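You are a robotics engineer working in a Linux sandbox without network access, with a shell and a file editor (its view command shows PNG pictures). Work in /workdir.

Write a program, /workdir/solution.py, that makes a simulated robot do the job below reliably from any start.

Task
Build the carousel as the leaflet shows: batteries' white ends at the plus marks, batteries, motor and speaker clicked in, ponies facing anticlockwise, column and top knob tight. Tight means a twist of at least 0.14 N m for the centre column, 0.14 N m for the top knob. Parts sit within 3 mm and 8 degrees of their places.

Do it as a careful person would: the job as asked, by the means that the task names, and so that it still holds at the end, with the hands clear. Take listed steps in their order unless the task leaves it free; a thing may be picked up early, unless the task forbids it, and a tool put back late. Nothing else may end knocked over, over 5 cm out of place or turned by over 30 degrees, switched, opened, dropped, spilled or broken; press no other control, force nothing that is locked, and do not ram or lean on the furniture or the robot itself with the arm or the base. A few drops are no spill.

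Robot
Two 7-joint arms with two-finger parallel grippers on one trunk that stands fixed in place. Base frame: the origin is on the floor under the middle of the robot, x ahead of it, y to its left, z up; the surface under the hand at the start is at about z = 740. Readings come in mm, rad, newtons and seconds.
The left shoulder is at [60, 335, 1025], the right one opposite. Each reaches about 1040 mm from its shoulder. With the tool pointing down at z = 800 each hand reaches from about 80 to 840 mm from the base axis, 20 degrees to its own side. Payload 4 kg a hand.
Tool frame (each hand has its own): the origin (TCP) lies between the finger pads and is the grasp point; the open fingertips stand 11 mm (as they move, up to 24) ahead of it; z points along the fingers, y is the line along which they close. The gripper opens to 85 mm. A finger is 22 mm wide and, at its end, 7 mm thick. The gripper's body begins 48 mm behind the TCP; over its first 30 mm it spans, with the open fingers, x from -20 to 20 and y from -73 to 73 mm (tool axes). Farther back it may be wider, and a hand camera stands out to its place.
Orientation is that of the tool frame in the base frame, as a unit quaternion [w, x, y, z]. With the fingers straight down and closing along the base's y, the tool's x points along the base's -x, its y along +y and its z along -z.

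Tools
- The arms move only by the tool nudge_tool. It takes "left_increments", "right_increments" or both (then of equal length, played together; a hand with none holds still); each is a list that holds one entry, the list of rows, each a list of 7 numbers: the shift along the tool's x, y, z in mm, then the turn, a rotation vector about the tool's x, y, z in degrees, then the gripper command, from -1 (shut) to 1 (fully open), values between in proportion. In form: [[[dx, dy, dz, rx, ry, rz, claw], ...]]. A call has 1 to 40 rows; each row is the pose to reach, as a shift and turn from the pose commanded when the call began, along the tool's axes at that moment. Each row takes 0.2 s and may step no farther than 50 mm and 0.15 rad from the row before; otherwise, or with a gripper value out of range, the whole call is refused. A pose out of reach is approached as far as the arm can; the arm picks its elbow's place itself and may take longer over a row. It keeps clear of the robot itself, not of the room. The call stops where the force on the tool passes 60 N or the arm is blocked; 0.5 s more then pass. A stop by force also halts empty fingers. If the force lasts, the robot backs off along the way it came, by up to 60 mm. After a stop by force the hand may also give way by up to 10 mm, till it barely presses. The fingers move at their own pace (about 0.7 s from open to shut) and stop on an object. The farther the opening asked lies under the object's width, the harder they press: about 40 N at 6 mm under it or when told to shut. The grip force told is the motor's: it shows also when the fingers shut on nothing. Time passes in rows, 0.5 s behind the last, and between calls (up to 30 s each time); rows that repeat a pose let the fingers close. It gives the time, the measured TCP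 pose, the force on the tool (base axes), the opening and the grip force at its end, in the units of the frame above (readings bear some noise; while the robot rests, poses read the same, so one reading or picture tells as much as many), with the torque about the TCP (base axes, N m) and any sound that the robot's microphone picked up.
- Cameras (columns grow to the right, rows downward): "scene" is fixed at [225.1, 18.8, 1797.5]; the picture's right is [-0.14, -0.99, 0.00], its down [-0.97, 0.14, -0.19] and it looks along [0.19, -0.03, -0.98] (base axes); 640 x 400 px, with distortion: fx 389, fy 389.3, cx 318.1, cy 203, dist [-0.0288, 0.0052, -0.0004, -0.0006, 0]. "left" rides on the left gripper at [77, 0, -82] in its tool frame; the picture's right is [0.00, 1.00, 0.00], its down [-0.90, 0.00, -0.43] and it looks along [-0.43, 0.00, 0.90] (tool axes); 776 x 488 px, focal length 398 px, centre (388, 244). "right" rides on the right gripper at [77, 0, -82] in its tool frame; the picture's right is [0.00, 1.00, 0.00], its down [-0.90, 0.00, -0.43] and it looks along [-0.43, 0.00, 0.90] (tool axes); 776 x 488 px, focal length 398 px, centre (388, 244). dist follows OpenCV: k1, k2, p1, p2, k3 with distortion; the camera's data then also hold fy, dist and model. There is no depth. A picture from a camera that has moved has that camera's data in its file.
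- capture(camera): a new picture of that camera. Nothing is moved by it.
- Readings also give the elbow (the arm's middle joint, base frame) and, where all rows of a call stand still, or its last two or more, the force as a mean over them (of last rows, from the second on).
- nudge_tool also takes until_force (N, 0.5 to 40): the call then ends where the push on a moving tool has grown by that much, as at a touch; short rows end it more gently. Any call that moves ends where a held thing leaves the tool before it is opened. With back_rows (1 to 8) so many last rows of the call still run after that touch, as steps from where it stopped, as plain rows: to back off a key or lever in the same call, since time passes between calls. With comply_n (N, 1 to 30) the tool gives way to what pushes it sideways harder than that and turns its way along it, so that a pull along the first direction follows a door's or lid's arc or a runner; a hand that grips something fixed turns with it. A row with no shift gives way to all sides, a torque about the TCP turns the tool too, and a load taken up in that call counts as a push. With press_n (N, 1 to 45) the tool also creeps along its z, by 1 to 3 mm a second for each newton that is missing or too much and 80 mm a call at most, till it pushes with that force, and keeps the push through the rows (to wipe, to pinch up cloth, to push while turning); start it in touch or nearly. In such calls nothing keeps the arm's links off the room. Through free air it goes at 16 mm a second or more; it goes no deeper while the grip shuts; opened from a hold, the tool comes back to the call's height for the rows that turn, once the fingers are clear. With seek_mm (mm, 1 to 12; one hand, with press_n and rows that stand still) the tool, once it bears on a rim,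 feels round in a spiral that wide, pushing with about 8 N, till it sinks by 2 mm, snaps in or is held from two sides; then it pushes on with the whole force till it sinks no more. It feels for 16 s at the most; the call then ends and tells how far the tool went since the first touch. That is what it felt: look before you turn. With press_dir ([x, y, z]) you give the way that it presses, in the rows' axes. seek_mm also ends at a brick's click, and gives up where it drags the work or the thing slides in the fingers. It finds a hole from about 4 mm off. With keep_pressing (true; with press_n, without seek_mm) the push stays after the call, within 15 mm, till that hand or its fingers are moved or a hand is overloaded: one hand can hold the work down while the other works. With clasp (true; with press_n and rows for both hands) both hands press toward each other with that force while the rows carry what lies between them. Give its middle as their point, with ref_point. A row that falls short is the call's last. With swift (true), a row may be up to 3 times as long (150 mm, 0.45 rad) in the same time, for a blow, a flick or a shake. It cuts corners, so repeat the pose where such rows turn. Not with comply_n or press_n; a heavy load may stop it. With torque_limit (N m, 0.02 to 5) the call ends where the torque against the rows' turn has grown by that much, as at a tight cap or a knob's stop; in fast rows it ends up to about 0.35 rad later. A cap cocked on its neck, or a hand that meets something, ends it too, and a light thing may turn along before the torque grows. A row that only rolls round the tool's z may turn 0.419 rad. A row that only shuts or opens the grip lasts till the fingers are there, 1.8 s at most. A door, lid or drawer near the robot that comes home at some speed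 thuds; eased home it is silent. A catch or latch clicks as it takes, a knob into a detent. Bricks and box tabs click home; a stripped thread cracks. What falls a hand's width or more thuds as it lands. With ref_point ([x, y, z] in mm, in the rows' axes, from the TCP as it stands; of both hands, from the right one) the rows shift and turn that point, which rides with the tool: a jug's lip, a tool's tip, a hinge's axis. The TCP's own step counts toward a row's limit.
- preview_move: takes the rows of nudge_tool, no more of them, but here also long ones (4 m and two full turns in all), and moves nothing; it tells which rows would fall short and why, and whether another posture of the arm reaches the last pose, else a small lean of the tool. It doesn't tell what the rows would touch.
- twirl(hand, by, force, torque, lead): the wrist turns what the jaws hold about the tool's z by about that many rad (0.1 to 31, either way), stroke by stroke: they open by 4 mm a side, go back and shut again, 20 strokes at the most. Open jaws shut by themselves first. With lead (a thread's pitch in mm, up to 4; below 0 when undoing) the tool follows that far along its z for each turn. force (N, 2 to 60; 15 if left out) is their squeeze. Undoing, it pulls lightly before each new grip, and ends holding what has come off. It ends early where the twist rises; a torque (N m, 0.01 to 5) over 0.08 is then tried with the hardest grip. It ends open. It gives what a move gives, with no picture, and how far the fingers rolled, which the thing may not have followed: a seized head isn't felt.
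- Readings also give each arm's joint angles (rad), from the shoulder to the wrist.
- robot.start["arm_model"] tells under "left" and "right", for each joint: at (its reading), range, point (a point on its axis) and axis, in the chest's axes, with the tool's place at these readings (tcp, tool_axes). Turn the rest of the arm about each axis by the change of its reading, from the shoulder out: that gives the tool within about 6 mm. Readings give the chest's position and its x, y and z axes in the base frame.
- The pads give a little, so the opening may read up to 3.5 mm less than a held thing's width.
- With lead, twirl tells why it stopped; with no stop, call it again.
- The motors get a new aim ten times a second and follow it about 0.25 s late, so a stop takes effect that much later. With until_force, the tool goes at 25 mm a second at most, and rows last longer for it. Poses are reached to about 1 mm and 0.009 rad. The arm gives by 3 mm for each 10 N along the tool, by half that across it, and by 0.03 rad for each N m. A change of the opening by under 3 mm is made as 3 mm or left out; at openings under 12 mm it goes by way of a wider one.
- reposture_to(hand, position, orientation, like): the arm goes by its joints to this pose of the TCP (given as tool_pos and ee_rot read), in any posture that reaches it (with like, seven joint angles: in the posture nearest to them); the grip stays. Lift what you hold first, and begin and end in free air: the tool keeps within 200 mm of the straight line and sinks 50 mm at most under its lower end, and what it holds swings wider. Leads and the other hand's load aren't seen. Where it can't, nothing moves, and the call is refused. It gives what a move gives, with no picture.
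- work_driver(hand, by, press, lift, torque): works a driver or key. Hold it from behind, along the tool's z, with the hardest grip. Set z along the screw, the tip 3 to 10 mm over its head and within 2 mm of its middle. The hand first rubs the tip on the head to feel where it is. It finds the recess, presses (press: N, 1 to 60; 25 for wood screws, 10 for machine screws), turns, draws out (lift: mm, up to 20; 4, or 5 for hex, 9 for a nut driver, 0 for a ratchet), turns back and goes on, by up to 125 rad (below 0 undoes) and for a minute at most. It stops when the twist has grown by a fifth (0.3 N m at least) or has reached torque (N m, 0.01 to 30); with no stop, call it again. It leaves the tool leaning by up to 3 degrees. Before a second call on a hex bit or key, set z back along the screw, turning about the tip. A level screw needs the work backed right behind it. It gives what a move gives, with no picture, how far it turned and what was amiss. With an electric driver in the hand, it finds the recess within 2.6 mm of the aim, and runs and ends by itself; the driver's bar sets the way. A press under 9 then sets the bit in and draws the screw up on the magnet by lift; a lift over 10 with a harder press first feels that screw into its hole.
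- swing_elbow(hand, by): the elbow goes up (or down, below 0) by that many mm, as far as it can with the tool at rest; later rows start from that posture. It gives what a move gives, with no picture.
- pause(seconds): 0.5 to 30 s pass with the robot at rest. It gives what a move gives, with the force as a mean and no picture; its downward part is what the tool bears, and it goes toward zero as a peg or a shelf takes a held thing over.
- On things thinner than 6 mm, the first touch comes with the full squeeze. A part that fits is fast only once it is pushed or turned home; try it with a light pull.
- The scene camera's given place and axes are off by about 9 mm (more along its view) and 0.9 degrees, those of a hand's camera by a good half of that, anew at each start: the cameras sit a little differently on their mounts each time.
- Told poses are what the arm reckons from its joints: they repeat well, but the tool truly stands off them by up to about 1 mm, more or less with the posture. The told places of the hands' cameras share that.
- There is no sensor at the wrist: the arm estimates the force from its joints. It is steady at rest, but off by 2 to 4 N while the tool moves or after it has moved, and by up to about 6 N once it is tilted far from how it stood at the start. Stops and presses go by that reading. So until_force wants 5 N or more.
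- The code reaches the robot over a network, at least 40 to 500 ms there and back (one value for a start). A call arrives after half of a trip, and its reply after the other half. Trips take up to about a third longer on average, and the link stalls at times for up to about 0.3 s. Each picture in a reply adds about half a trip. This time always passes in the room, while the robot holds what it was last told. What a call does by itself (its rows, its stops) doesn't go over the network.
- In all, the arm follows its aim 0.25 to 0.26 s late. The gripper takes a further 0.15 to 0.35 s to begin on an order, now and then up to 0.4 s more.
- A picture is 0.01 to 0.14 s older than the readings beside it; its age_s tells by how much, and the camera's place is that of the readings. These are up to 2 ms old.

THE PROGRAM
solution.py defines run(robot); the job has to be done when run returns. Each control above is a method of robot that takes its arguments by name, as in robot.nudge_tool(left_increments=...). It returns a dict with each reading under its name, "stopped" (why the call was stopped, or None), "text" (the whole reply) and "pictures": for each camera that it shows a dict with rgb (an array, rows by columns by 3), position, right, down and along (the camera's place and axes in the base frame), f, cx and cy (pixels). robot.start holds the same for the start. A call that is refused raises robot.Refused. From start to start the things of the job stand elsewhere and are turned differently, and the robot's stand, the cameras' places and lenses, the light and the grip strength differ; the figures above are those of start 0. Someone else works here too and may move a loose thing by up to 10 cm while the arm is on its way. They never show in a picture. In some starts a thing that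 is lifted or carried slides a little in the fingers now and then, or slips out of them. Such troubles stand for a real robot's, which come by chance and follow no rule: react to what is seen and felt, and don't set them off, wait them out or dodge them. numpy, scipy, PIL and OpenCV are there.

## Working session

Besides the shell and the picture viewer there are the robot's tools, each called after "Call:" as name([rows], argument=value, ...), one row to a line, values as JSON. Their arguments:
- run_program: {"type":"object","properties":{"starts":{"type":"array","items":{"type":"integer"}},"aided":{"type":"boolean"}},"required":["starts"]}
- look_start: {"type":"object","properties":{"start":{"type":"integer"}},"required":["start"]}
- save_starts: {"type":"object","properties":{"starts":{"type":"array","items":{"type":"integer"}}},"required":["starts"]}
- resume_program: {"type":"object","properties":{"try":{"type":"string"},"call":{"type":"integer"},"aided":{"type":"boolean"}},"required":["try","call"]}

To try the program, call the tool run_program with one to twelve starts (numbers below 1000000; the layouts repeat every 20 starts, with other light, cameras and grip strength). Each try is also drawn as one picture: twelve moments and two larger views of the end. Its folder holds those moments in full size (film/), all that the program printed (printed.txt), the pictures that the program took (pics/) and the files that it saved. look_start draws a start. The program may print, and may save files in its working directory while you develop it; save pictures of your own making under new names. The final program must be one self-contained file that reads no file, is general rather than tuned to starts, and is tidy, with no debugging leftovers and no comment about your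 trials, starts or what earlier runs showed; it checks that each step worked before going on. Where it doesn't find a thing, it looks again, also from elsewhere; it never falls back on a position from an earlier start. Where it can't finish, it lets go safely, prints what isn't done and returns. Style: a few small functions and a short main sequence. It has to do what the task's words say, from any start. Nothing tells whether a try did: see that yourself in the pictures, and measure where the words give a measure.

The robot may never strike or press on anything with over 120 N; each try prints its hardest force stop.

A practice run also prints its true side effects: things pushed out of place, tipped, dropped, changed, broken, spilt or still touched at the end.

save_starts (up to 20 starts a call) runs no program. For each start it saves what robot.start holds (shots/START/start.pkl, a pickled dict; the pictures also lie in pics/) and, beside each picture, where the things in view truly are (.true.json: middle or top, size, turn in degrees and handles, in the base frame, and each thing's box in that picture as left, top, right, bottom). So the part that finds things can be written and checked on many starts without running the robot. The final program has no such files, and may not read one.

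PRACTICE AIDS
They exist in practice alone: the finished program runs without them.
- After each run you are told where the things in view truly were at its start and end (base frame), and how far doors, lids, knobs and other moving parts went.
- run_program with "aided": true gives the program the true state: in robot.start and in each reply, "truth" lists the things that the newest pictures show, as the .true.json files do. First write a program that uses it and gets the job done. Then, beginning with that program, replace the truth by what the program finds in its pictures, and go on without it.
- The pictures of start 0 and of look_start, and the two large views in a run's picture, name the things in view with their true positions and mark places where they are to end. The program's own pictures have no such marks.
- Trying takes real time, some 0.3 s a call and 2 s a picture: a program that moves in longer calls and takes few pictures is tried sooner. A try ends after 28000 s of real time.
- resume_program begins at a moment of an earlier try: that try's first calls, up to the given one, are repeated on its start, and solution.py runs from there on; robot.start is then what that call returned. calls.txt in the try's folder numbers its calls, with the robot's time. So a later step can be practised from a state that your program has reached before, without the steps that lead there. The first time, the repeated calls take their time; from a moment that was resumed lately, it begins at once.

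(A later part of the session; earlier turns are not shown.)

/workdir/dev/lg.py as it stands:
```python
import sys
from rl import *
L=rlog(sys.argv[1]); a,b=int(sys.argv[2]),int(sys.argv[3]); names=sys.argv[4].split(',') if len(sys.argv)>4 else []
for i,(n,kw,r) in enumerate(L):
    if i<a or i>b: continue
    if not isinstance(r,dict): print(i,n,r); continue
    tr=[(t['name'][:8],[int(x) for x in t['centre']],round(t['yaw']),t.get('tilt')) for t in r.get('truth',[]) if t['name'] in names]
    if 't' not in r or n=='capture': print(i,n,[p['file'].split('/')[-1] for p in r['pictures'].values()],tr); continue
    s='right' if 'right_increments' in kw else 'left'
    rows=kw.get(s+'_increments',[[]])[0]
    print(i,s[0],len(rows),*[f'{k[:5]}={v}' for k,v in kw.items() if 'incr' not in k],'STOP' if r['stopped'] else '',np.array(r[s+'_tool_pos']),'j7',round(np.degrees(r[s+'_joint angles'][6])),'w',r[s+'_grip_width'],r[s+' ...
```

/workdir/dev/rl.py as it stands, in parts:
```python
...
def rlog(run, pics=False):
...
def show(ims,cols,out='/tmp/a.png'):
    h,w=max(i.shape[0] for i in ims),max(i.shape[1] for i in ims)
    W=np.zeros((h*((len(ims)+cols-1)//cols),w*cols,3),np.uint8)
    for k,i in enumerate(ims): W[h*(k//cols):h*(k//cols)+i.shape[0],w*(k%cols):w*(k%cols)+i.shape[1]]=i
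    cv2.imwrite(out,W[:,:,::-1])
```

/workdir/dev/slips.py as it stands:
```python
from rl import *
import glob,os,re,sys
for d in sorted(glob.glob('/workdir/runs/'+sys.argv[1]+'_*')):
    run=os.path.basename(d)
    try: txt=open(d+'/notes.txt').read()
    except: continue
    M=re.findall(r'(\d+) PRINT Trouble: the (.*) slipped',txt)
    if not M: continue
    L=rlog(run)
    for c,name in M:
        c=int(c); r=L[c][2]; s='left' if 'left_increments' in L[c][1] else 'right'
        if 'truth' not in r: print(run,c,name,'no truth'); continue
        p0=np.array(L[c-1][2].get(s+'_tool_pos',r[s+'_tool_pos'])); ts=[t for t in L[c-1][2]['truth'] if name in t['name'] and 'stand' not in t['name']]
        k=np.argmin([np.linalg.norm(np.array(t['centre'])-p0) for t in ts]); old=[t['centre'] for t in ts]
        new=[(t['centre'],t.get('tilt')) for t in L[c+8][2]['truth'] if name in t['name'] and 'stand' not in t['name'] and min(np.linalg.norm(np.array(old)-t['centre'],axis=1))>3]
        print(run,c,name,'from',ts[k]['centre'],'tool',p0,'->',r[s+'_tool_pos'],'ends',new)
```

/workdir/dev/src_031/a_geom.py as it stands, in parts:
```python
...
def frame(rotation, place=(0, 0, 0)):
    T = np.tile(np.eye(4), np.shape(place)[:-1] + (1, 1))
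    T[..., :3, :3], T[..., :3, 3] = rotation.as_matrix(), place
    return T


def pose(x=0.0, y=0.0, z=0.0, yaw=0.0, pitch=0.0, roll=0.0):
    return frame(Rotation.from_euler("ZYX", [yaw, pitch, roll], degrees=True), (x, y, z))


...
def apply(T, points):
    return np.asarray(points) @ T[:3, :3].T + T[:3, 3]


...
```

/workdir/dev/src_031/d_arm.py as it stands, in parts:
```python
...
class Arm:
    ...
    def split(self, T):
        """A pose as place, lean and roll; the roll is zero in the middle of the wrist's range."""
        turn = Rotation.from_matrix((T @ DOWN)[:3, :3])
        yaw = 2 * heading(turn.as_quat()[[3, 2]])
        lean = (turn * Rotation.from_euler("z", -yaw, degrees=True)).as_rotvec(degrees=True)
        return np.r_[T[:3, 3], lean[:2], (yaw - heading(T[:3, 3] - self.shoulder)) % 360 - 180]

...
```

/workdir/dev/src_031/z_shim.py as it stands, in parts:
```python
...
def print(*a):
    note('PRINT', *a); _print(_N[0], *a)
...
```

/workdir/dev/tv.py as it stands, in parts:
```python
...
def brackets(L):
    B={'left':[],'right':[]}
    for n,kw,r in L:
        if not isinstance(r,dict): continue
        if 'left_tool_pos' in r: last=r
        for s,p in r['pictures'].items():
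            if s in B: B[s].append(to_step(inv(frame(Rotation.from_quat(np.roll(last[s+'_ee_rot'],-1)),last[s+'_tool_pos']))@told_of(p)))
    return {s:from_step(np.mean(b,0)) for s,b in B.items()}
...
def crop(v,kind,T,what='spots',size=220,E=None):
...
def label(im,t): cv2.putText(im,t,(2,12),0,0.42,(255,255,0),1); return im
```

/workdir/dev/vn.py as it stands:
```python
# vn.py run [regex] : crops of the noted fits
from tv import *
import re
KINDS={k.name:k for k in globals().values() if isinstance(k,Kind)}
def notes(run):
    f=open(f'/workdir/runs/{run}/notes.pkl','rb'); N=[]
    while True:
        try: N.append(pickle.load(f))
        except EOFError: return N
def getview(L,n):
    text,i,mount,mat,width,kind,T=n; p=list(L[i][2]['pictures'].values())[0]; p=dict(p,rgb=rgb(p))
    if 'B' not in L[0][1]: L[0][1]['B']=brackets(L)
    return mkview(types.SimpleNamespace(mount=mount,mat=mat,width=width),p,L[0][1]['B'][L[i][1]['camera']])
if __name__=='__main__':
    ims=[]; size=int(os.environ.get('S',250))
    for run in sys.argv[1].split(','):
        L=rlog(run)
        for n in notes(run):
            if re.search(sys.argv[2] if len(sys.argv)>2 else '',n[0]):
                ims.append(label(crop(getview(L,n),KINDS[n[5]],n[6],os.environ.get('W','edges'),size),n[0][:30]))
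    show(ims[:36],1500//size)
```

Call:
run_program(starts=[61,62,63,64,67,71], aided=true)

```text
start 61: the program ran to its end; ended at 3366 s after 981 calls; force stops 2, the hardest at 70 N; side effects: none; picture: runs/031_start61/film.png
truly, at the start (base frame, mm): carousel base middle [625.0, 18.0, 768.0], turned -85.0 degrees; crown gear middle [476.0, 26.0, 748.0], turned -24.0 degrees; turntable middle [667.0, 215.0, 748.0], turned 76.0 degrees; pony middle [403.0, 296.0, 787.0], turned -54.0 degrees; pony middle [441.0, 243.0, 787.0], turned -54.0 degrees; pony middle [480.0, 189.0, 787.0], turned -54.0 degrees; pony middle [443.0, 325.0, 787.0], turned -54.0 degrees; pony middle [482.0, 272.0, 787.0], turned -54.0 degrees; pony middle [521.0, 219.0, 787.0], turned -54.0 degrees; striped canopy middle [650.0, -197.0, 760.0], turned -99.0 degrees; collar middle [490.0, -68.0, 744.0], turned 60.0 degrees; battery middle [481.0, -344.0, 747.0], turned 27.0 degrees; battery middle [504.0, -262.0, 747.0], turned -17.0 degrees; carousel motor middle [482.0, 94.0, 747.0], turned -47.0 degrees; speaker middle [429.0, 94.0, 746.0], turned 80.0 degrees; centre column middle [668.0, -349.0, 801.0], turned -56.0 degrees
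truly, at the end (base frame, mm): carousel base middle [624.0, 17.0, 768.0], turned -82.0 degrees; turntable middle [625.0, 17.0, 778.0], turned 98.0 degrees; pony middle [577.0, 36.0, 816.0], turned -112.0 degrees; pony middle [585.0, -11.0, 817.0], turned -52.0 degrees; pony middle [565.0, 110.0, 746.0], turned -86.0 degrees; pony middle [665.0, 49.0, 816.0], turned 128.0 degrees; pony middle [614.0, 68.0, 816.0], turned -172.0 degrees; striped canopy middle [588.0, -9.0, 852.0], turned -144.0 degrees; collar middle [490.0, -68.0, 744.0], turned 60.0 degrees; top knob middle [427.0, -268.0, 755.0], turned 85.0 degrees; bridge plate middle [547.0, -645.0, 746.0], turned -93.0 degrees; green plug middle [577.0, 580.0, 747.0], turned -90.0 degrees; winch case middle [647.0, -640.0, 763.0], turned -88.0 degrees; pony stand middle [461.0, 258.0, 747.0], turned -54.0 degrees
70 Trouble: the battery slipped out of the fingers.
115 Trouble: the speaker slipped out of the fingers.
162 Trouble: the motor slipped out of the fingers.
214 Trouble: the crown gear slipped out of the fingers.
262 Trouble: the turntable slipped out of the fingers.
326 Trouble: the centre column slipped out of the fingers.
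423 Trouble: the pony slipped out of the fingers.
444 Trouble: the fingers missed the pony.
490 Trouble: the pony slipped out of the fingers.
517 Trouble: the pony slipped out of the fingers.
599 Trouble: the pony slipped out of the fingers.
741 Trouble: the fingers missed the pony.
776 Trouble: the fingers missed the pony.
862 Trouble: the arm fell short of its goal.
863 Trouble: the arm fell short of its goal.
882 Trouble: the arm fell short of its goal.
883 Trouble: the arm fell short of its goal.
902 Trouble: the arm fell short of its goal.
903 Trouble: the arm fell short of its goal.
922 Trouble: the arm fell short of its goal.
923 Trouble: the arm fell short of its goal.
942 Trouble: the arm fell short of its goal.
942 STEP FAILED 9 tries did not work
943 Trouble: the arm fell short of its goal.
957 Trouble: the canopy slipped out of the fingers.
972 Trouble: the arm fell short of its goal.
973 Trouble: the arm fell short of its goal.
974 Trouble: the arm was stopped: stopped in row 2 (left hand): the force on the tool passed its limit at 67 N (the readings are from after the stop); the commanded pose is now the measured one.
975 Trouble: the arm fell short of its goal.
976 Trouble: the arm fell short of its goal.
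977 Trouble: the arm was stopped: stopped in row 2 (left hand): the force on the tool passed its limit at 70 N (the readings are from after the stop); the commanded pose is now the measured one.
978 Trouble: the arm fell short of its goal.
978 STEP FAILED 9 tries did not work
978 Giving up, as 9 tries did not work. Not done: canopy, collar, top knob.
979 Trouble: the arm was stopped: stopped in row 1 (left hand): the held thing left the tool; the commanded pose is now the measured one.

start 62: the program ran to its end; ended at 2371 s after 845 calls; force stops 0; side effects: none; picture: runs/031_start62/film.png
truly, at the start (base frame, mm): carousel base middle [614.0, -86.0, 768.0], turned -92.0 degrees; crown gear middle [482.0, -496.0, 748.0], turned 129.0 degrees; turntable middle [642.0, 117.0, 748.0], turned 18.0 degrees; pony middle [453.0, 282.0, 787.0], turned -88.0 degrees; pony middle [455.0, 216.0, 787.0], turned -88.0 degrees; pony middle [458.0, 150.0, 787.0], turned -88.0 degrees; pony middle [503.0, 284.0, 787.0], turned -88.0 degrees; pony middle [505.0, 218.0, 787.0], turned -88.0 degrees; pony middle [508.0, 152.0, 787.0], turned -88.0 degrees; striped canopy middle [652.0, -278.0, 760.0], turned 175.0 degrees; collar middle [501.0, -415.0, 744.0], turned 83.0 degrees; battery middle [438.0, 69.0, 747.0], turned 85.0 degrees; battery middle [531.0, -287.0, 747.0], turned -13.0 degrees; carousel motor middle [385.0, -185.0, 747.0], turned 13.0 degrees; speaker middle [416.0, -98.0, 746.0], turned 41.0 degrees; centre column middle [539.0, -375.0, 801.0], turned -106.0 degrees
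truly, at the end (base frame, mm): carousel base middle [616.0, -83.0, 768.0], turned -91.0 degrees; turntable middle [616.0, -83.0, 778.0], turned -91.0 degrees; pony middle [453.0, 282.0, 787.0], turned -88.0 degrees; pony middle [404.0, -1.0, 782.0], turned 128.0 degrees; pony middle [666.0, -55.0, 816.0], turned 119.0 degrees; pony middle [502.0, 284.0, 787.0], turned -88.0 degrees; pony middle [505.0, 218.0, 787.0], turned -88.0 degrees; pony middle [663.0, -110.0, 816.0], turned 60.0 degrees; striped canopy middle [653.0, -278.0, 760.0], turned 175.0 degrees; collar middle [501.0, -415.0, 744.0], turned 83.0 degrees; speaker middle [566.0, -82.0, 750.0], turned 4.0 degrees; centre column middle [616.0, -83.0, 847.0], turned -26.0 degrees; top knob middle [511.0, -209.0, 755.0], turned -168.0 degrees; green plug middle [577.0, 530.0, 747.0], turned -90.0 degrees; bridge plate middle [547.0, -695.0, 746.0], turned -93.0 degrees; winch case middle [647.0, -690.0, 763.0], turned -88.0 degrees
52 Trouble: the battery slipped out of the fingers.
96 Trouble: the fingers missed the battery.
181 Trouble: the speaker slipped out of the fingers.
224 Trouble: the motor slipped out of the fingers.
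246 Trouble: the fingers met something beside the motor.
267 Trouble: the fingers met something beside the motor.
290 Trouble: the fingers met something beside the motor.
312 Trouble: the fingers met something beside the motor.
334 Trouble: the fingers met something beside the motor.
356 Trouble: the fingers met something beside the motor.
378 Trouble: the fingers met something beside the motor.
400 Trouble: the fingers met something beside the motor.
400 STEP FAILED 9 tries did not work
412 Trouble: the crown gear slipped out of the fingers.
459 Trouble: the turntable slipped out of the fingers.
503 Trouble: the centre column slipped out of the fingers.
527 Trouble: the centre column slipped out of the fingers.
637 Trouble: the pony slipped out of the fingers.
660 Trouble: the pony slipped out of the fingers.
719 Trouble: the arm fell short of its goal.
720 Trouble: the arm fell short of its goal.
762 Trouble: the arm fell short of its goal.
763 Trouble: the arm fell short of its goal.
798 Trouble: the arm fell short of its goal.
799 Trouble: the arm fell short of its goal.
834 Trouble: the arm fell short of its goal.
834 STEP FAILED 9 tries did not work
834 Giving up, as 9 tries did not work. Not done: pony, pony, pony, pony, pony, canopy, collar, top knob.
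835 Trouble: the arm fell short of its goal.

start 63: the program ran to its end; ended at 3141 s after 1140 calls; force stops 0; side effects: none; picture: runs/031_start63/film.png
truly, at the start (base frame, mm): carousel base middle [488.0, 45.0, 768.0], turned -86.0 degrees; crown gear middle [657.0, -129.0, 748.0], turned 3.0 degrees; turntable middle [533.0, 260.0, 748.0], turned -135.0 degrees; pony middle [312.0, 308.0, 787.0], turned -90.0 degrees; pony middle [312.0, 242.0, 787.0], turned -90.0 degrees; pony middle [312.0, 176.0, 787.0], turned -90.0 degrees; pony middle [362.0, 308.0, 787.0], turned -90.0 degrees; pony middle [362.0, 242.0, 787.0], turned -90.0 degrees; pony middle [362.0, 176.0, 787.0], turned -90.0 degrees; striped canopy middle [505.0, -136.0, 760.0], turned -178.0 degrees; collar middle [622.0, -265.0, 744.0], turned -153.0 degrees; battery middle [297.0, -232.0, 747.0], turned -57.0 degrees; battery middle [651.0, 53.0, 747.0], turned -112.0 degrees; carousel motor middle [334.0, -31.0, 747.0], turned 97.0 degrees; speaker middle [323.0, 34.0, 746.0], turned -152.0 degrees; centre column middle [494.0, -248.0, 801.0], turned -55.0 degrees
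truly, at the end (base frame, mm): carousel base middle [489.0, 43.0, 768.0], turned -85.0 degrees; turntable middle [488.0, 43.0, 778.0], turned 155.0 degrees; striped canopy middle [489.0, 42.0, 872.0], turned -145.0 degrees; collar middle [488.0, 42.0, 896.0], turned -102.0 degrees; top knob middle [489.0, 43.0, 915.0], turned -161.0 degrees; bridge plate middle [447.0, -595.0, 746.0], turned -93.0 degrees; green plug middle [477.0, 630.0, 747.0], turned -90.0 degrees; winch case middle [547.0, -590.0, 763.0], turned -88.0 degrees; pony stand middle [337.0, 242.0, 747.0], turned -90.0 degrees
51 Trouble: the battery slipped out of the fingers.
113 Trouble: the speaker slipped out of the fingers.
158 Trouble: the motor slipped out of the fingers.
177 Trouble: the motor is not where it was.
244 Trouble: the motor is not where it was.
252 Trouble: the motor is not where it was.
319 Trouble: the motor is not where it was.
327 Trouble: the motor is not where it was.
394 Trouble: the motor is not where it was.
402 Trouble: the motor is not where it was.
469 Trouble: the motor is not where it was.
469 STEP FAILED 9 tries did not work
480 Trouble: the crown gear slipped out of the fingers.
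529 Trouble: the turntable slipped out of the fingers.
573 Trouble: the centre column slipped out of the fingers.
599 Trouble: the arm fell short of its goal.
688 Trouble: the pony slipped out of the fingers.
751 Trouble: the pony slipped out of the fingers.
799 Trouble: the pony slipped out of the fingers.
966 Trouble: the canopy slipped out of the fingers.
1010 Trouble: the collar slipped out of the fingers.
1055 Trouble: the top knob slipped out of the fingers.
1139 The carousel is built.

start 64: the program ran to its end; ended at 3418 s after 1164 calls; force stops 0; side effects: none; picture: runs/031_start64/film.png
truly, at the start (base frame, mm): carousel base middle [587.0, 153.0, 768.0], turned -90.0 degrees; crown gear middle [420.0, -292.0, 748.0], turned 61.0 degrees; turntable middle [630.0, 425.0, 748.0], turned -141.0 degrees; pony middle [401.0, 461.0, 787.0], turned -112.0 degrees; pony middle [377.0, 400.0, 787.0], turned -112.0 degrees; pony middle [352.0, 338.0, 787.0], turned -112.0 degrees; pony middle [448.0, 442.0, 787.0], turned -112.0 degrees; pony middle [423.0, 381.0, 787.0], turned -112.0 degrees; pony middle [399.0, 320.0, 787.0], turned -112.0 degrees; striped canopy middle [615.0, -54.0, 760.0], turned 23.0 degrees; collar middle [360.0, 73.0, 744.0], turned 27.0 degrees; battery middle [357.0, 189.0, 747.0], turned -147.0 degrees; battery middle [474.0, 15.0, 747.0], turned -160.0 degrees; carousel motor middle [442.0, -67.0, 747.0], turned -116.0 degrees; speaker middle [426.0, 156.0, 746.0], turned -140.0 degrees; centre column middle [459.0, -149.0, 801.0], turned -71.0 degrees
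truly, at the end (base frame, mm): carousel base middle [585.0, 152.0, 768.0], turned -88.0 degrees; turntable middle [585.0, 153.0, 778.0], turned 151.0 degrees; pony middle [614.0, 95.0, 780.0], turned 168.0 degrees; pony middle [703.0, 79.0, 746.0], turned -168.0 degrees; pony middle [581.0, 206.0, 816.0], turned -179.0 degrees; pony middle [539.0, 124.0, 816.0], turned -59.0 degrees; pony middle [538.0, 178.0, 816.0], turned -119.0 degrees; pony middle [627.0, 182.0, 816.0], turned 121.0 degrees; striped canopy middle [619.0, -55.0, 760.0], turned 24.0 degrees; collar middle [360.0, 73.0, 744.0], turned 27.0 degrees; carousel motor middle [588.0, 90.0, 751.0], turned 96.0 degrees; centre column middle [585.0, 152.0, 847.0], turned 24.0 degrees; top knob middle [346.0, -84.0, 755.0], turned -85.0 degrees; bridge plate middle [497.0, -495.0, 746.0], turned -93.0 degrees; pony stand middle [398.0, 386.0, 747.0], turned -112.0 degrees; green plug middle [527.0, 730.0, 747.0], turned -90.0 degrees
86 Trouble: the speaker slipped out of the fingers.
134 Trouble: the motor slipped out of the fingers.
153 Trouble: the motor is not where it was.
206 Trouble: the arm fell short of its goal.
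212 Trouble: the arm fell short of its goal.
218 Trouble: the arm fell short of its goal.
224 Trouble: the arm fell short of its goal.
230 Trouble: the arm fell short of its goal.
236 Trouble: the arm fell short of its goal.
242 Trouble: the arm fell short of its goal.
242 STEP FAILED 9 tries did not work
253 Trouble: the crown gear slipped out of the fingers.
306 Trouble: the turntable slipped out of the fingers.
349 Trouble: the centre column slipped out of the fingers.
372 Trouble: the fingers met something beside the centre column.
395 Trouble: the fingers met something beside the centre column.
418 Trouble: the fingers met something beside the centre column.
514 Trouble: the pony slipped out of the fingers.
536 Trouble: the pony slipped out of the fingers.
565 Trouble: the pony slipped out of the fingers.
661 Trouble: the pony slipped out of the fingers.
770 Trouble: the arm fell short of its goal.
1053 Trouble: the pony slipped out of the fingers.
1079 Trouble: the arm fell short of its goal.
1080 Trouble: the arm fell short of its goal.
1105 Trouble: the arm fell short of its goal.
1106 Trouble: the arm fell short of its goal.
1133 Trouble: the arm fell short of its goal.
1134 Trouble: the arm fell short of its goal.
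1161 Trouble: the arm fell short of its goal.
1162 Trouble: the arm fell short of its goal.
1162 STEP FAILED 9 tries did not work
1162 Giving up, as 9 tries did not work. Not done: pony, canopy, collar, top knob.

start 67: the program ran to its end; ended at 3404 s after 1177 calls; force stops 0; side effects: none; picture: runs/031_start67/film.png
truly, at the start (base frame, mm): carousel base middle [552.0, 90.0, 768.0], turned -90.0 degrees; crown gear middle [404.0, -225.0, 748.0], turned 62.0 degrees; turntable middle [663.0, 325.0, 748.0], turned -110.0 degrees; pony middle [408.0, 395.0, 787.0], turned -96.0 degrees; pony middle [401.0, 330.0, 787.0], turned -96.0 degrees; pony middle [393.0, 264.0, 787.0], turned -96.0 degrees; pony middle [457.0, 390.0, 787.0], turned -96.0 degrees; pony middle [450.0, 324.0, 787.0], turned -96.0 degrees; pony middle [443.0, 259.0, 787.0], turned -96.0 degrees; striped canopy middle [594.0, -84.0, 760.0], turned -91.0 degrees; collar middle [354.0, -120.0, 744.0], turned 147.0 degrees; battery middle [659.0, 36.0, 747.0], turned 179.0 degrees; battery middle [350.0, 167.0, 747.0], turned 103.0 degrees; carousel motor middle [399.0, 41.0, 747.0], turned 98.0 degrees; speaker middle [362.0, 117.0, 746.0], turned -51.0 degrees; centre column middle [535.0, -265.0, 801.0], turned -63.0 degrees
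truly, at the end (base frame, mm): carousel base middle [553.0, 92.0, 768.0], turned -92.0 degrees; turntable middle [553.0, 92.0, 778.0], turned -152.0 degrees; pony middle [446.0, -115.0, 746.0], turned -152.0 degrees; pony middle [603.0, 119.0, 816.0], turned 118.0 degrees; pony middle [433.0, 52.0, 746.0], turned 114.0 degrees; pony middle [506.0, 67.0, 816.0], turned -62.0 degrees; striped canopy middle [553.0, 93.0, 872.0], turned -93.0 degrees; collar middle [553.0, 93.0, 896.0], turned -39.0 degrees; speaker middle [503.0, 94.0, 750.0], turned -9.0 degrees; centre column middle [553.0, 92.0, 847.0], turned 15.0 degrees; top knob middle [553.0, 92.0, 915.0], turned -17.0 degrees; bridge plate middle [497.0, -545.0, 746.0], turned -93.0 degrees; winch case middle [597.0, -540.0, 763.0], turned -88.0 degrees; pony stand middle [425.0, 328.0, 747.0], turned -96.0 degrees
68 Trouble: the battery slipped out of the fingers.
113 Trouble: the speaker slipped out of the fingers.
156 Trouble: the motor slipped out of the fingers.
203 Trouble: the crown gear slipped out of the fingers.
246 Trouble: the fingers missed the turntable.
273 Trouble: the turntable slipped out of the fingers.
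317 Trouble: the centre column slipped out of the fingers.
471 Trouble: the pony slipped out of the fingers.
492 Trouble: the arm fell short of its goal.
493 Trouble: the arm fell short of its goal.
599 Trouble: the pony slipped out of the fingers.
671 Trouble: the arm fell short of its goal.
719 Trouble: the pony slipped out of the fingers.
746 Trouble: the fingers met something beside the pony.
773 Trouble: the fingers met something beside the pony.
801 Trouble: the fingers met something beside the pony.
893 Trouble: the fingers met something beside the pony.
915 Trouble: the fingers met something beside the pony.
938 Trouble: the fingers met something beside the pony.
962 Trouble: the fingers met something beside the pony.
985 Trouble: the fingers met something beside the pony.
985 STEP FAILED 9 tries did not work
1000 Trouble: the canopy slipped out of the fingers.
1047 Trouble: the collar slipped out of the fingers.
1103 Trouble: the top knob slipped out of the fingers.
1176 The carousel is built.

start 71: the program ran to its end; ended at 1586 s after 526 calls; force stops 0; side effects: none; picture: runs/031_start71/film.png
truly, at the start (base frame, mm): carousel base middle [515.0, -47.0, 768.0], turned -109.0 degrees; crown gear middle [396.0, -288.0, 748.0], turned -68.0 degrees; turntable middle [612.0, 247.0, 748.0], turned 136.0 degrees; pony middle [351.0, 257.0, 787.0], turned -91.0 degrees; pony middle [350.0, 191.0, 787.0], turned -91.0 degrees; pony middle [348.0, 125.0, 787.0], turned -91.0 degrees; pony middle [401.0, 256.0, 787.0], turned -91.0 degrees; pony middle [400.0, 190.0, 787.0], turned -91.0 degrees; pony middle [398.0, 124.0, 787.0], turned -91.0 degrees; striped canopy middle [546.0, -261.0, 760.0], turned -94.0 degrees;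 collar middle [511.0, -396.0, 744.0], turned 97.0 degrees; battery middle [324.0, -326.0, 747.0], turned -142.0 degrees; battery middle [400.0, -379.0, 747.0], turned -166.0 degrees; carousel motor middle [300.0, -47.0, 747.0], turned -67.0 degrees; speaker middle [375.0, -64.0, 746.0], turned -110.0 degrees; centre column middle [636.0, -403.0, 801.0], turned -93.0 degrees
truly, at the end (base frame, mm): carousel base middle [515.0, -47.0, 768.0], turned -109.0 degrees; turntable middle [515.0, -47.0, 778.0], turned 131.0 degrees; pony middle [351.0, 257.0, 787.0], turned -91.0 degrees; pony middle [350.0, 191.0, 787.0], turned -91.0 degrees; pony middle [348.0, 125.0, 787.0], turned -91.0 degrees; pony middle [401.0, 256.0, 787.0], turned -91.0 degrees; pony middle [400.0, 190.0, 787.0], turned -91.0 degrees; pony middle [398.0, 124.0, 787.0], turned -91.0 degrees; striped canopy middle [546.0, -261.0, 760.0], turned -94.0 degrees; collar middle [511.0, -396.0, 744.0], turned 97.0 degrees; battery middle [501.0, -88.0, 755.0], turned 71.0 degrees; carousel motor middle [550.0, -59.0, 752.0], turned -109.0 degrees; speaker middle [468.0, -31.0, 750.0], turned 177.0 degrees; centre column middle [631.0, -259.0, 751.0], turned 1.0 degrees; top knob middle [332.0, -266.0, 755.0], turned 167.0 degrees; green plug middle [477.0, 530.0, 747.0], turned -90.0 degrees
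52 Trouble: the battery slipped out of the fingers.
75 Trouble: the fingers met something beside the battery.
173 Trouble: the speaker slipped out of the fingers.
218 Trouble: the motor slipped out of the fingers.
267 Trouble: the crown gear slipped out of the fingers.
313 Trouble: the turntable slipped out of the fingers.
356 Trouble: the centre column slipped out of the fingers.
378 Trouble: the fingers met something beside the centre column.
400 Trouble: the fingers met something beside the centre column.
420 Trouble: the fingers met something beside the centre column.
440 Trouble: the fingers met something beside the centre column.
461 Trouble: the fingers met something beside the centre column.
483 Trouble: the fingers met something beside the centre column.
503 Trouble: the fingers met something beside the centre column.
523 Trouble: the fingers met something beside the centre column.
523 STEP FAILED 9 tries did not work
523 Giving up, as 9 tries did not work. Not done: centre column, pony, pony, pony, pony, pony, pony, canopy, collar, top knob.
```

```bash
cd /workdir/dev; python slips.py 031 | sed 's/ tool.*->/ ->/; s/\.0//g; s/031_start//' | grep -v "speaker\|turntable\|crown"; grep -h "out of reach" ../runs/031*/notes.txt | sed 's/.*(row [0-9]*: //; s/; short.*//' | sort | uniq -c
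```

```text
61 70 battery from [573, -135, 747] -> [591.4, -107, 805.1] ends []
61 162 motor from [664, 22, 753] -> [665.3, 21, 798.3] ends []
61 326 centre column from [643, -248, 767] -> [655.3, -244.9, 881.8] ends [([455, -338, 751], 90)]
61 423 pony from [573, 107, 746] -> [605.5, 129.2, 890.1] ends []
61 490 pony from [520, 219, 787] -> [561.8, 134, 925.5] ends []
61 517 pony from [622, 72, 816] -> [621.3, 71.3, 893] ends []
61 599 pony from [577, 37, 816] -> [579.8, 40.2, 892.4] ends []
61 957 canopy from [626, -28, 852] -> [624.2, 17.8, 949.3] ends [([662, 48, 855], 60)]
62 52 battery from [578, -225, 747] -> [576.3, -155.3, 812.7] ends []
62 224 motor from [575, -109, 751] -> [637.8, -92.6, 840.7] ends []
62 503 centre column from [559, -307, 798] -> [561, -288.4, 858.7] ends [([509, -259, 751], 90)]
62 527 centre column from [509, -260, 751] -> [518, -237.7, 788.7] ends []
62 637 pony from [662, -55, 816] -> [663.9, -56.4, 893.1] ends []
62 660 pony from [662, -55, 816] -> [589.5, 37.9, 896.9] ends [([484, 65, 761], 77)]
63 51 battery from [617, 106, 747] -> [517.2, 79.1, 808.4] ends [([633, 117, 747], 153)]
63 158 motor from [446, 6, 754] -> [449.9, 14.9, 828.7] ends []
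63 573 centre column from [505, 53, 795] -> [487.5, 8.4, 897] ends [([513, 61, 784], 90)]
63 688 pony from [362, 176, 787] -> [367.4, 135.9, 918.5] ends []
63 751 pony from [532, 74, 816] -> [483.3, 95.7, 903.3] ends []
63 799 pony from [439, 66, 816] -> [439.1, 65.5, 882.5] ends []
63 966 canopy from [505, -117, 760] -> [502.9, -108.8, 927] ends []
63 1010 collar from [553, -107, 744] -> [545.4, -89.2, 863.4] ends []
63 1055 top knob from [423, -71, 755] -> [506.1, -81.6, 910] ends []
64 134 motor from [588, 90, 751] -> [628.2, 151.1, 842] ends []
64 349 centre column from [526, -25, 754] -> [519.4, -6, 848.7] ends [([524, -27, 751], 90)]
64 514 pony from [627, 134, 816] -> [635, 125.8, 892.6] ends []
64 536 pony from [423, 381, 787] -> [507.5, 341.6, 881.4] ends [([449, 328, 746], 88)]
64 565 pony from [554, 209, 816] -> [562.6, 202, 994.5] ends []
64 661 pony from [635, 126, 816] -> [615.7, 190.9, 907.9] ends []
64 1053 pony from [633, 182, 816] -> [655.1, 188.4, 818.9] ends [([615, 93, 780], 90), ([703, 79, 746], 90), ([583, 204, 816], 5), ([537, 123, 816], 4), ([538, 176, 816], 4), ([622, 175, 820], 18)]
67 68 battery from [349, 167, 747] -> [350.4, 166.3, 791.2] ends []
67 156 motor from [437, 41, 747] -> [474, 60.8, 811.2] ends []
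67 317 centre column from [539, -188, 800] -> [539.7, -174.7, 861.2] ends [([599, -246, 751], 90)]
67 471 pony from [553, 143, 816] -> [553.7, 142.8, 892.6] ends []
67 599 pony from [526, 71, 816] -> [508.9, 61.1, 892.5] ends []
67 719 pony from [516, 136, 824] -> [537.2, 83.5, 1015.3] ends []
67 1000 canopy from [591, -65, 760] -> [584.9, -43.6, 892.3] ends []
67 1047 collar from [482, 3, 744] -> [500.4, 35.9, 920.7] ends []
      3 joint 6 at its end (1 is at the shoulder)
      7 the arm would meet the other armTraceback (most recent call last):
  File "/workdir/dev/slips.py", line 14, in <module>
    k=np.argmin([np.linalg.norm(np.array(t['centre'])-p0) for t in ts]); old=[t['centre'] for t in ts]
    return _wrapfunc(a, 'argmin', axis=axis, out=out, **kwds)
    return _wrapit(obj, method, *args, **kwds)
    result = getattr(arr, method)(*args, **kwds)
ValueError: attempt to get argmin of an empty sequence
```

```bash
cd /workdir/dev; nt() { awk -v a=$2 -v b=$3 '$1>=a && $1<=b' ../runs/031_start$1/notes.txt | uniq | cut -c1-190 | sed 's/out of reach, approached as far as the arm can//; s/  */ /g'; echo; }; nt 71 356 400; python lg.py 031_start71 376 378 "centre column"; nt 64 349 450;  python lg.py 031_start64 370 372 "centre column"; nt 63 573 625
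```

```text
 356 PRINT Trouble: the centre column slipped out of the fingers.
 366 round centre column 0.68 1.07 [ 631.07 -320.61 751.38] 90.51
 366 plan centre column left 38.88 False [ 631. -236. 767. -41. 0. -45.] [371. 28. 824. 36. 35. -1.]
 375 round centre column 0.76 1.17 [ 633.93 -319.49 750.56] 90.68
 378 PRINT Trouble: the fingers met something beside the centre column.
 389 round centre column 0.59 0.97 [ 630.63 -320.04 750.68] 90.49
 389 plan centre column right 54.03 False [ 631. -237. 767. -35. 0. 80.] [468. 68. 823. 39. -39. -0.]
 397 round centre column 0.61 0.98 [ 630.47 -320.1 750.81] 90.46
 400 PRINT Trouble: the fingers met something beside the centre column.

376 l 1  [ 606.  -223.3  885.9] j7 -135 w 28.5 0.1 F [1.0, -1.0, 0.5] M 0.26 ('centre c', [631, -259, 751], 1, 90)
377 l 26  [ 631.9 -234.4  795.1] j7 52 w 28.5 0.1 F [-0.1, -1.1, 2.1] M 0.23 ('centre c', [631, -259, 751], 1, 90)
378 l 7 until=10 STOP [ 632.2 -235.7  775.1] j7 54 w 28.5 0.3 F [0.6, -0.6, 5.0] M 0.17 ('centre c', [631, -259, 751], 1, 90)
 349 PRINT Trouble: the centre column slipped out of the fingers.
 360 round centre column 0.76 1.11 [487.5 -75.65 751.29] 90.70
 360 plan centre column left 31.76 False [538. -8. 767. -33. 24. -91.] [436. 78. 824. 5. 50. 28.]
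 369 round centre column 0.72 1.09 [487.36 -76.02 751.29] 90.39
 372 PRINT Trouble: the fingers met something beside the centre column.
 382 round centre column 0.78 1.16 [487.48 -75.69 751.61] 90.73
 382 plan centre column left 40.77 False [538. -8. 767. -33. 24. -91.] [436. 78. 824. 5. 50. 28.]
 392 round centre column 0.73 1.09 [487.37 -76.07 751.33] 90.52
 395 PRINT Trouble: the fingers met something beside the centre column.
 405 round centre column 0.76 1.13 [487.57 -75.65 751.02] 90.45
 405 plan centre column left 49.70 False [538. -8. 767. -32. 24. -91.] [436. 78. 824. 5. 50. 28.]
 415 round centre column 0.70 1.08 [487.32 -76.19 751.02] 90.34
 418 PRINT Trouble: the fingers met something beside the centre column.
 428 round centre column 0.78 1.16 [487.66 -75.82 751.26] 90.70
 428 plan centre column left 62.00 False [539. -7. 766. -37. 27. -91.] [433. 71. 825. 26. 36. -1.]
 438 round centre column 0.69 1.06 [487.31 -76.2 750.47] 89.88
 442 gripped centre column 21.10 41.4
 446 hold centre column [ 0.6 0.25 -1. -1.16 -0.53 -0. ] 0.80
 450 plan centre column left -45.00 True [420. 80. 826. 0. 0. -1.] [587. 153. 872. 0. 0. 4.]

370 l 1  [522.9 -16.6 890.4] j7 -109 w 28.1 0.1 F [-0.6, -1.3, 1.1] M 0.12 ('centre c', [524, -27, 751], -37, 90)
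371 l 32  [538.4  -8.5 795.8] j7 119 w 28.1 0.1 F [-0.7, 0.9, 1.7] M 0.2 ('centre c', [524, -27, 751], -37, 90)
372 l 7 until=10 STOP [538.5  -9.2 775. ] j7 120 w 28.1 0.1 F [-1.7, -0.1, 3.6] M 0.13 ('centre c', [524, -27, 751], -37, 90)
 573 PRINT Trouble: the centre column slipped out of the fingers.
 584 round centre column 0.66 0.99 [517.62 -1.93 783.37] 90.48
 584 plan centre column left 49.73 False [513. 81. 800. -35. -2. -57.] [435. 132. 823. 25. 49. 2.]
 592 round centre column 0.59 0.93 [516.66 -1.21 784.48] 89.98
 596 gripped centre column 19.60 27.9
 599 > left hand : row 14 (row 14: joint 6 at its end (1 is at the shoulder); short by 11.0 mm and 0.07 rad)
 599 PRINT Trouble: the arm fell short of its goal.
 601 hold centre column [-2.21 -0.1 0.05 0.36 -1.54 0. ] 0.53
 614 round centre column 0.82 1.25 [420.37 138.48 740.5 ] 0.16
 614 plan centre column left -45.00 True [420. 138. 827. 0. 0. -1.] [487. 42. 872. 0. 0. -7.]
 617 sight turntable 0.72 0.95 [0.17 0.07 0. 0. 0. 0.34]
 625 round centre column 0.86 1.28 [420.3 138.44 740.44] 0.26
```

```bash
cd /workdir/dev; python - <<'E'
from tv import *
for run,cs in (('031_start71',(378,400,420,440,461,483,503,523)),('031_start64',(372,395,418,441))):
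  L=rlog(run)
  for c in cs:
    s='left' if 'left_increments' in L[c][1] else 'right'; r=L[c][2]; p=L[c-1][2]
    T=frame(Rotation.from_quat(np.roll(r[s+'_ee_rot'],-1)),r[s+'_tool_pos'])
    print(c,s,T[:3,3],'x',T[:3,0],'z',T[:3,2],np.subtract(r[s+'_contact_force'],p[s+'_contact_force']),np.subtract(r[s+'_moment'],p[s+'_moment']),(r['stopped'] or '')[:90])
E
S=370 python vn.py 031_start71 "375 round"
```

```text
378 left [ 632.2 -235.7  775.1] x [ 0.02 -0.76  0.65] z [ 0.01 -0.65 -0.76] [0.7 0.5 2.9] [ 0.04  0.19 -0.06] stopped in row 7 (left hand): the force on the tool changed by as much as was asked; the c
400 right [ 631.3 -236.8  776. ] x [ 0.01  0.81 -0.58] z [-0.   -0.58 -0.81] [-0.8 -0.4  2.2] [-0.08  0.14  0.04] stopped in row 7 (right hand): the force on the tool changed by as much as was asked; the 
420 right [ 631.2 -236.   776.2] x [ 0.    0.81 -0.58] z [-0.   -0.58 -0.81] [-1.7  0.1  1.2] [-0.06  0.03 -0.01] stopped in row 7 (right hand): the force on the tool changed by as much as was asked; the 
440 right [ 632.6 -237.   775.9] x [ 0.01  0.81 -0.59] z [-0.   -0.59 -0.81] [-0.3  0.8  2.3] [-0.18  0.09 -0.16] stopped in row 7 (right hand): the force on the tool changed by as much as was asked; the 
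461 left [ 631.5 -234.5  774.3] x [ 0.01 -0.69  0.72] z [ 0.02 -0.72 -0.69] [-0.4  0.1  2.4] [0.18 0.   0.11] stopped in row 7 (left hand): the force on the tool changed by as much as was asked; the c
483 right [ 631.6 -236.3  776.3] x [ 0.    0.82 -0.57] z [-0.01 -0.57 -0.82] [-1.7 -0.2  0.6] [-0.11  0.04  0.1 ] stopped in row 7 (right hand): the force on the tool changed by as much as was asked; the 
503 right [ 631.1 -236.   776.1] x [ 0.    0.82 -0.58] z [-0.01 -0.58 -0.82] [-1.4  0.   3. ] [-0.1   0.04  0.11] stopped in row 7 (right hand): the force on the tool changed by as much as was asked; the 
523 right [ 631.8 -236.4  775.9] x [ 0.    0.82 -0.58] z [ 0.   -0.58 -0.82] [-0.6 -1.3  1.3] [ 0.11  0.02 -0.13] stopped in row 7 (right hand): the force on the tool changed by as much as was asked; the 
372 left [538.5  -9.2 775. ] x [-0.46 -0.61  0.65] z [-0.38 -0.52 -0.76] [-1.  -1.   1.9] [ 0.1  -0.05 -0.07] stopped in row 7 (left hand): the force on the tool changed by as much as was asked; the c
395 left [539.4  -9.2 774.8] x [-0.46 -0.6   0.65] z [-0.39 -0.52 -0.76] [0.1 1.9 3.6] [-0.13 -0.12  0.04] stopped in row 7 (left hand): the force on the tool changed by as much as was asked; the c
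418 left [539.3  -9.2 774.8] x [-0.46 -0.61  0.65] z [-0.38 -0.52 -0.76] [-0.9 -0.9  2.1] [ 0.06  0.17 -0.13] stopped in row 7 (left hand): the force on the tool changed by as much as was asked; the c
441 left [539.1  -8.1 767.7] x [-0.43 -0.57  0.7 ] z [-0.41 -0.56 -0.71] [-0.9 -0.5  4.5] [ 0.12 -0.23  0.21] 
```

View /tmp/a.png

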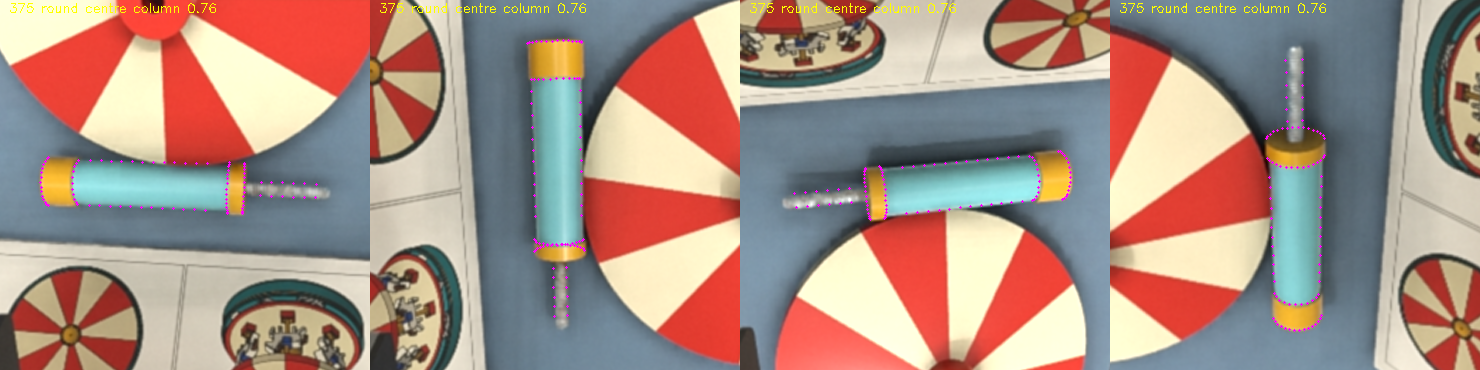

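```bash
cd /workdir/dev; cat > nt <<'E'
#!/bin/sh
awk -v a=$2 -v b=$3 '$1>=a && $1<=b' /workdir/runs/$1/notes.txt | uniq | grep -v "sight \|confirm\|hold " | sed 's/out of reach, approached as far as the arm can//; s/  */ /g; s/; the commanded.*//' | cut -c1-170; echo
E
chmod +x nt; cat > tc.py <<'E'
# tc.py run:call:name ... : crops round the true (tilted or named) thing in the 4 captures up to that call
from vn import *
ims=[]
for arg in sys.argv[1:]:
    run,c,name=arg.split(':'); L=rlog(run); N=notes(run); c=int(c)
    ns=[n for n in N if n[0].split()[1]=='round' and int(n[0].split()[0])>=c][:4]; V=[getview(L,n) for n in ns]
    ts=[t for n in ns for t in L[n[1]][2]['truth'] if name in t['name'] and 'stand' not in t['name']]
    t=max(ts,key=lambda t:t['tilt']); print(arg,ns[0][0],'| true',t['centre'],t['tilt'])
    for v in V[::int(os.environ.get('K',2))]:
        ims.append(label(crop(v,KINDS[ns[0][5]],ns[0][6] if norm(apply(ns[0][6],(0,0,KINDS[ns[0][5]].height/2))-t['centre'])<15 else pose(*t['centre']),'edges',int(os.environ.get('S',250))),arg[9:]))
show(ims,6)
E
python tc.py 031_start62:224:motor 031_start63:158:motor 031_start64:134:motor 031_start61:423:pony 031_start61:720:pony 031_start61:840:pony 031_start62:700:pony 031_start64:1060:pony 031_start67:719:pony 031_start67:870:pony 031_start67:471:pony 031_start64:750:pony
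```

```text
031_start62:224:motor  233 round motor 0.86 1.17 [ 580.58 -104.33  743.88] 0.83 | true [575.0, -109.0, 751.0] 0
031_start63:158:motor  167 round motor 0.21 0.37 [299.6  111.06 762.78] 2.73 | true [446.0, 6.0, 754.0] 138
031_start64:134:motor  143 round motor 0.15 0.15 [634.75 148.46 738.83] 1.92 | true [588.0, 90.0, 751.0] 180
031_start61:423:pony  432 round pony 0.67 0.97 [534.58  89.73 745.4 ] 87.36 | true [573.0, 107.0, 746.0] 90
031_start61:720:pony  737 round pony 0.61 0.94 [400.07 -82.33 745.69] 88.75 | true [400.0, -40.0, 746.0] 90
031_start61:840:pony  852 round pony 0.64 1.01 [523.49 106.76 745.4 ] 87.53 | true [565.0, 110.0, 746.0] 90
031_start62:700:pony  713 round pony 0.69 1.07 [401.2   -1.12 739.02] 0.36 | true [662.0, -55.0, 816.0] 4
031_start64:1060:pony 1065 round pony 0.64 0.99 [606.13  52.36 779.99] 88.79 | true [615.0, 93.0, 780.0] 90
031_start67:719:pony  730 round pony 0.55 0.74 [527.46 167.7  801.9 ] 55.07 | true [516.0, 136.0, 824.0] 56
031_start67:870:pony  882 round pony 0.57 0.92 [395.55  34.21 745.66] 87.31 | true [446.0, -115.0, 746.0] 90
031_start67:471:pony  483 round pony 0.24 0.27 [548.07 155.91 742.75] 2.78 | true [408.0, 396.0, 787.0] 0
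031_start64:750:pony  757 round pony 0.65 1.02 [483.9  -66.27 745.57] 88.85 | true [626.0, 153.0, 784.0] 95
```

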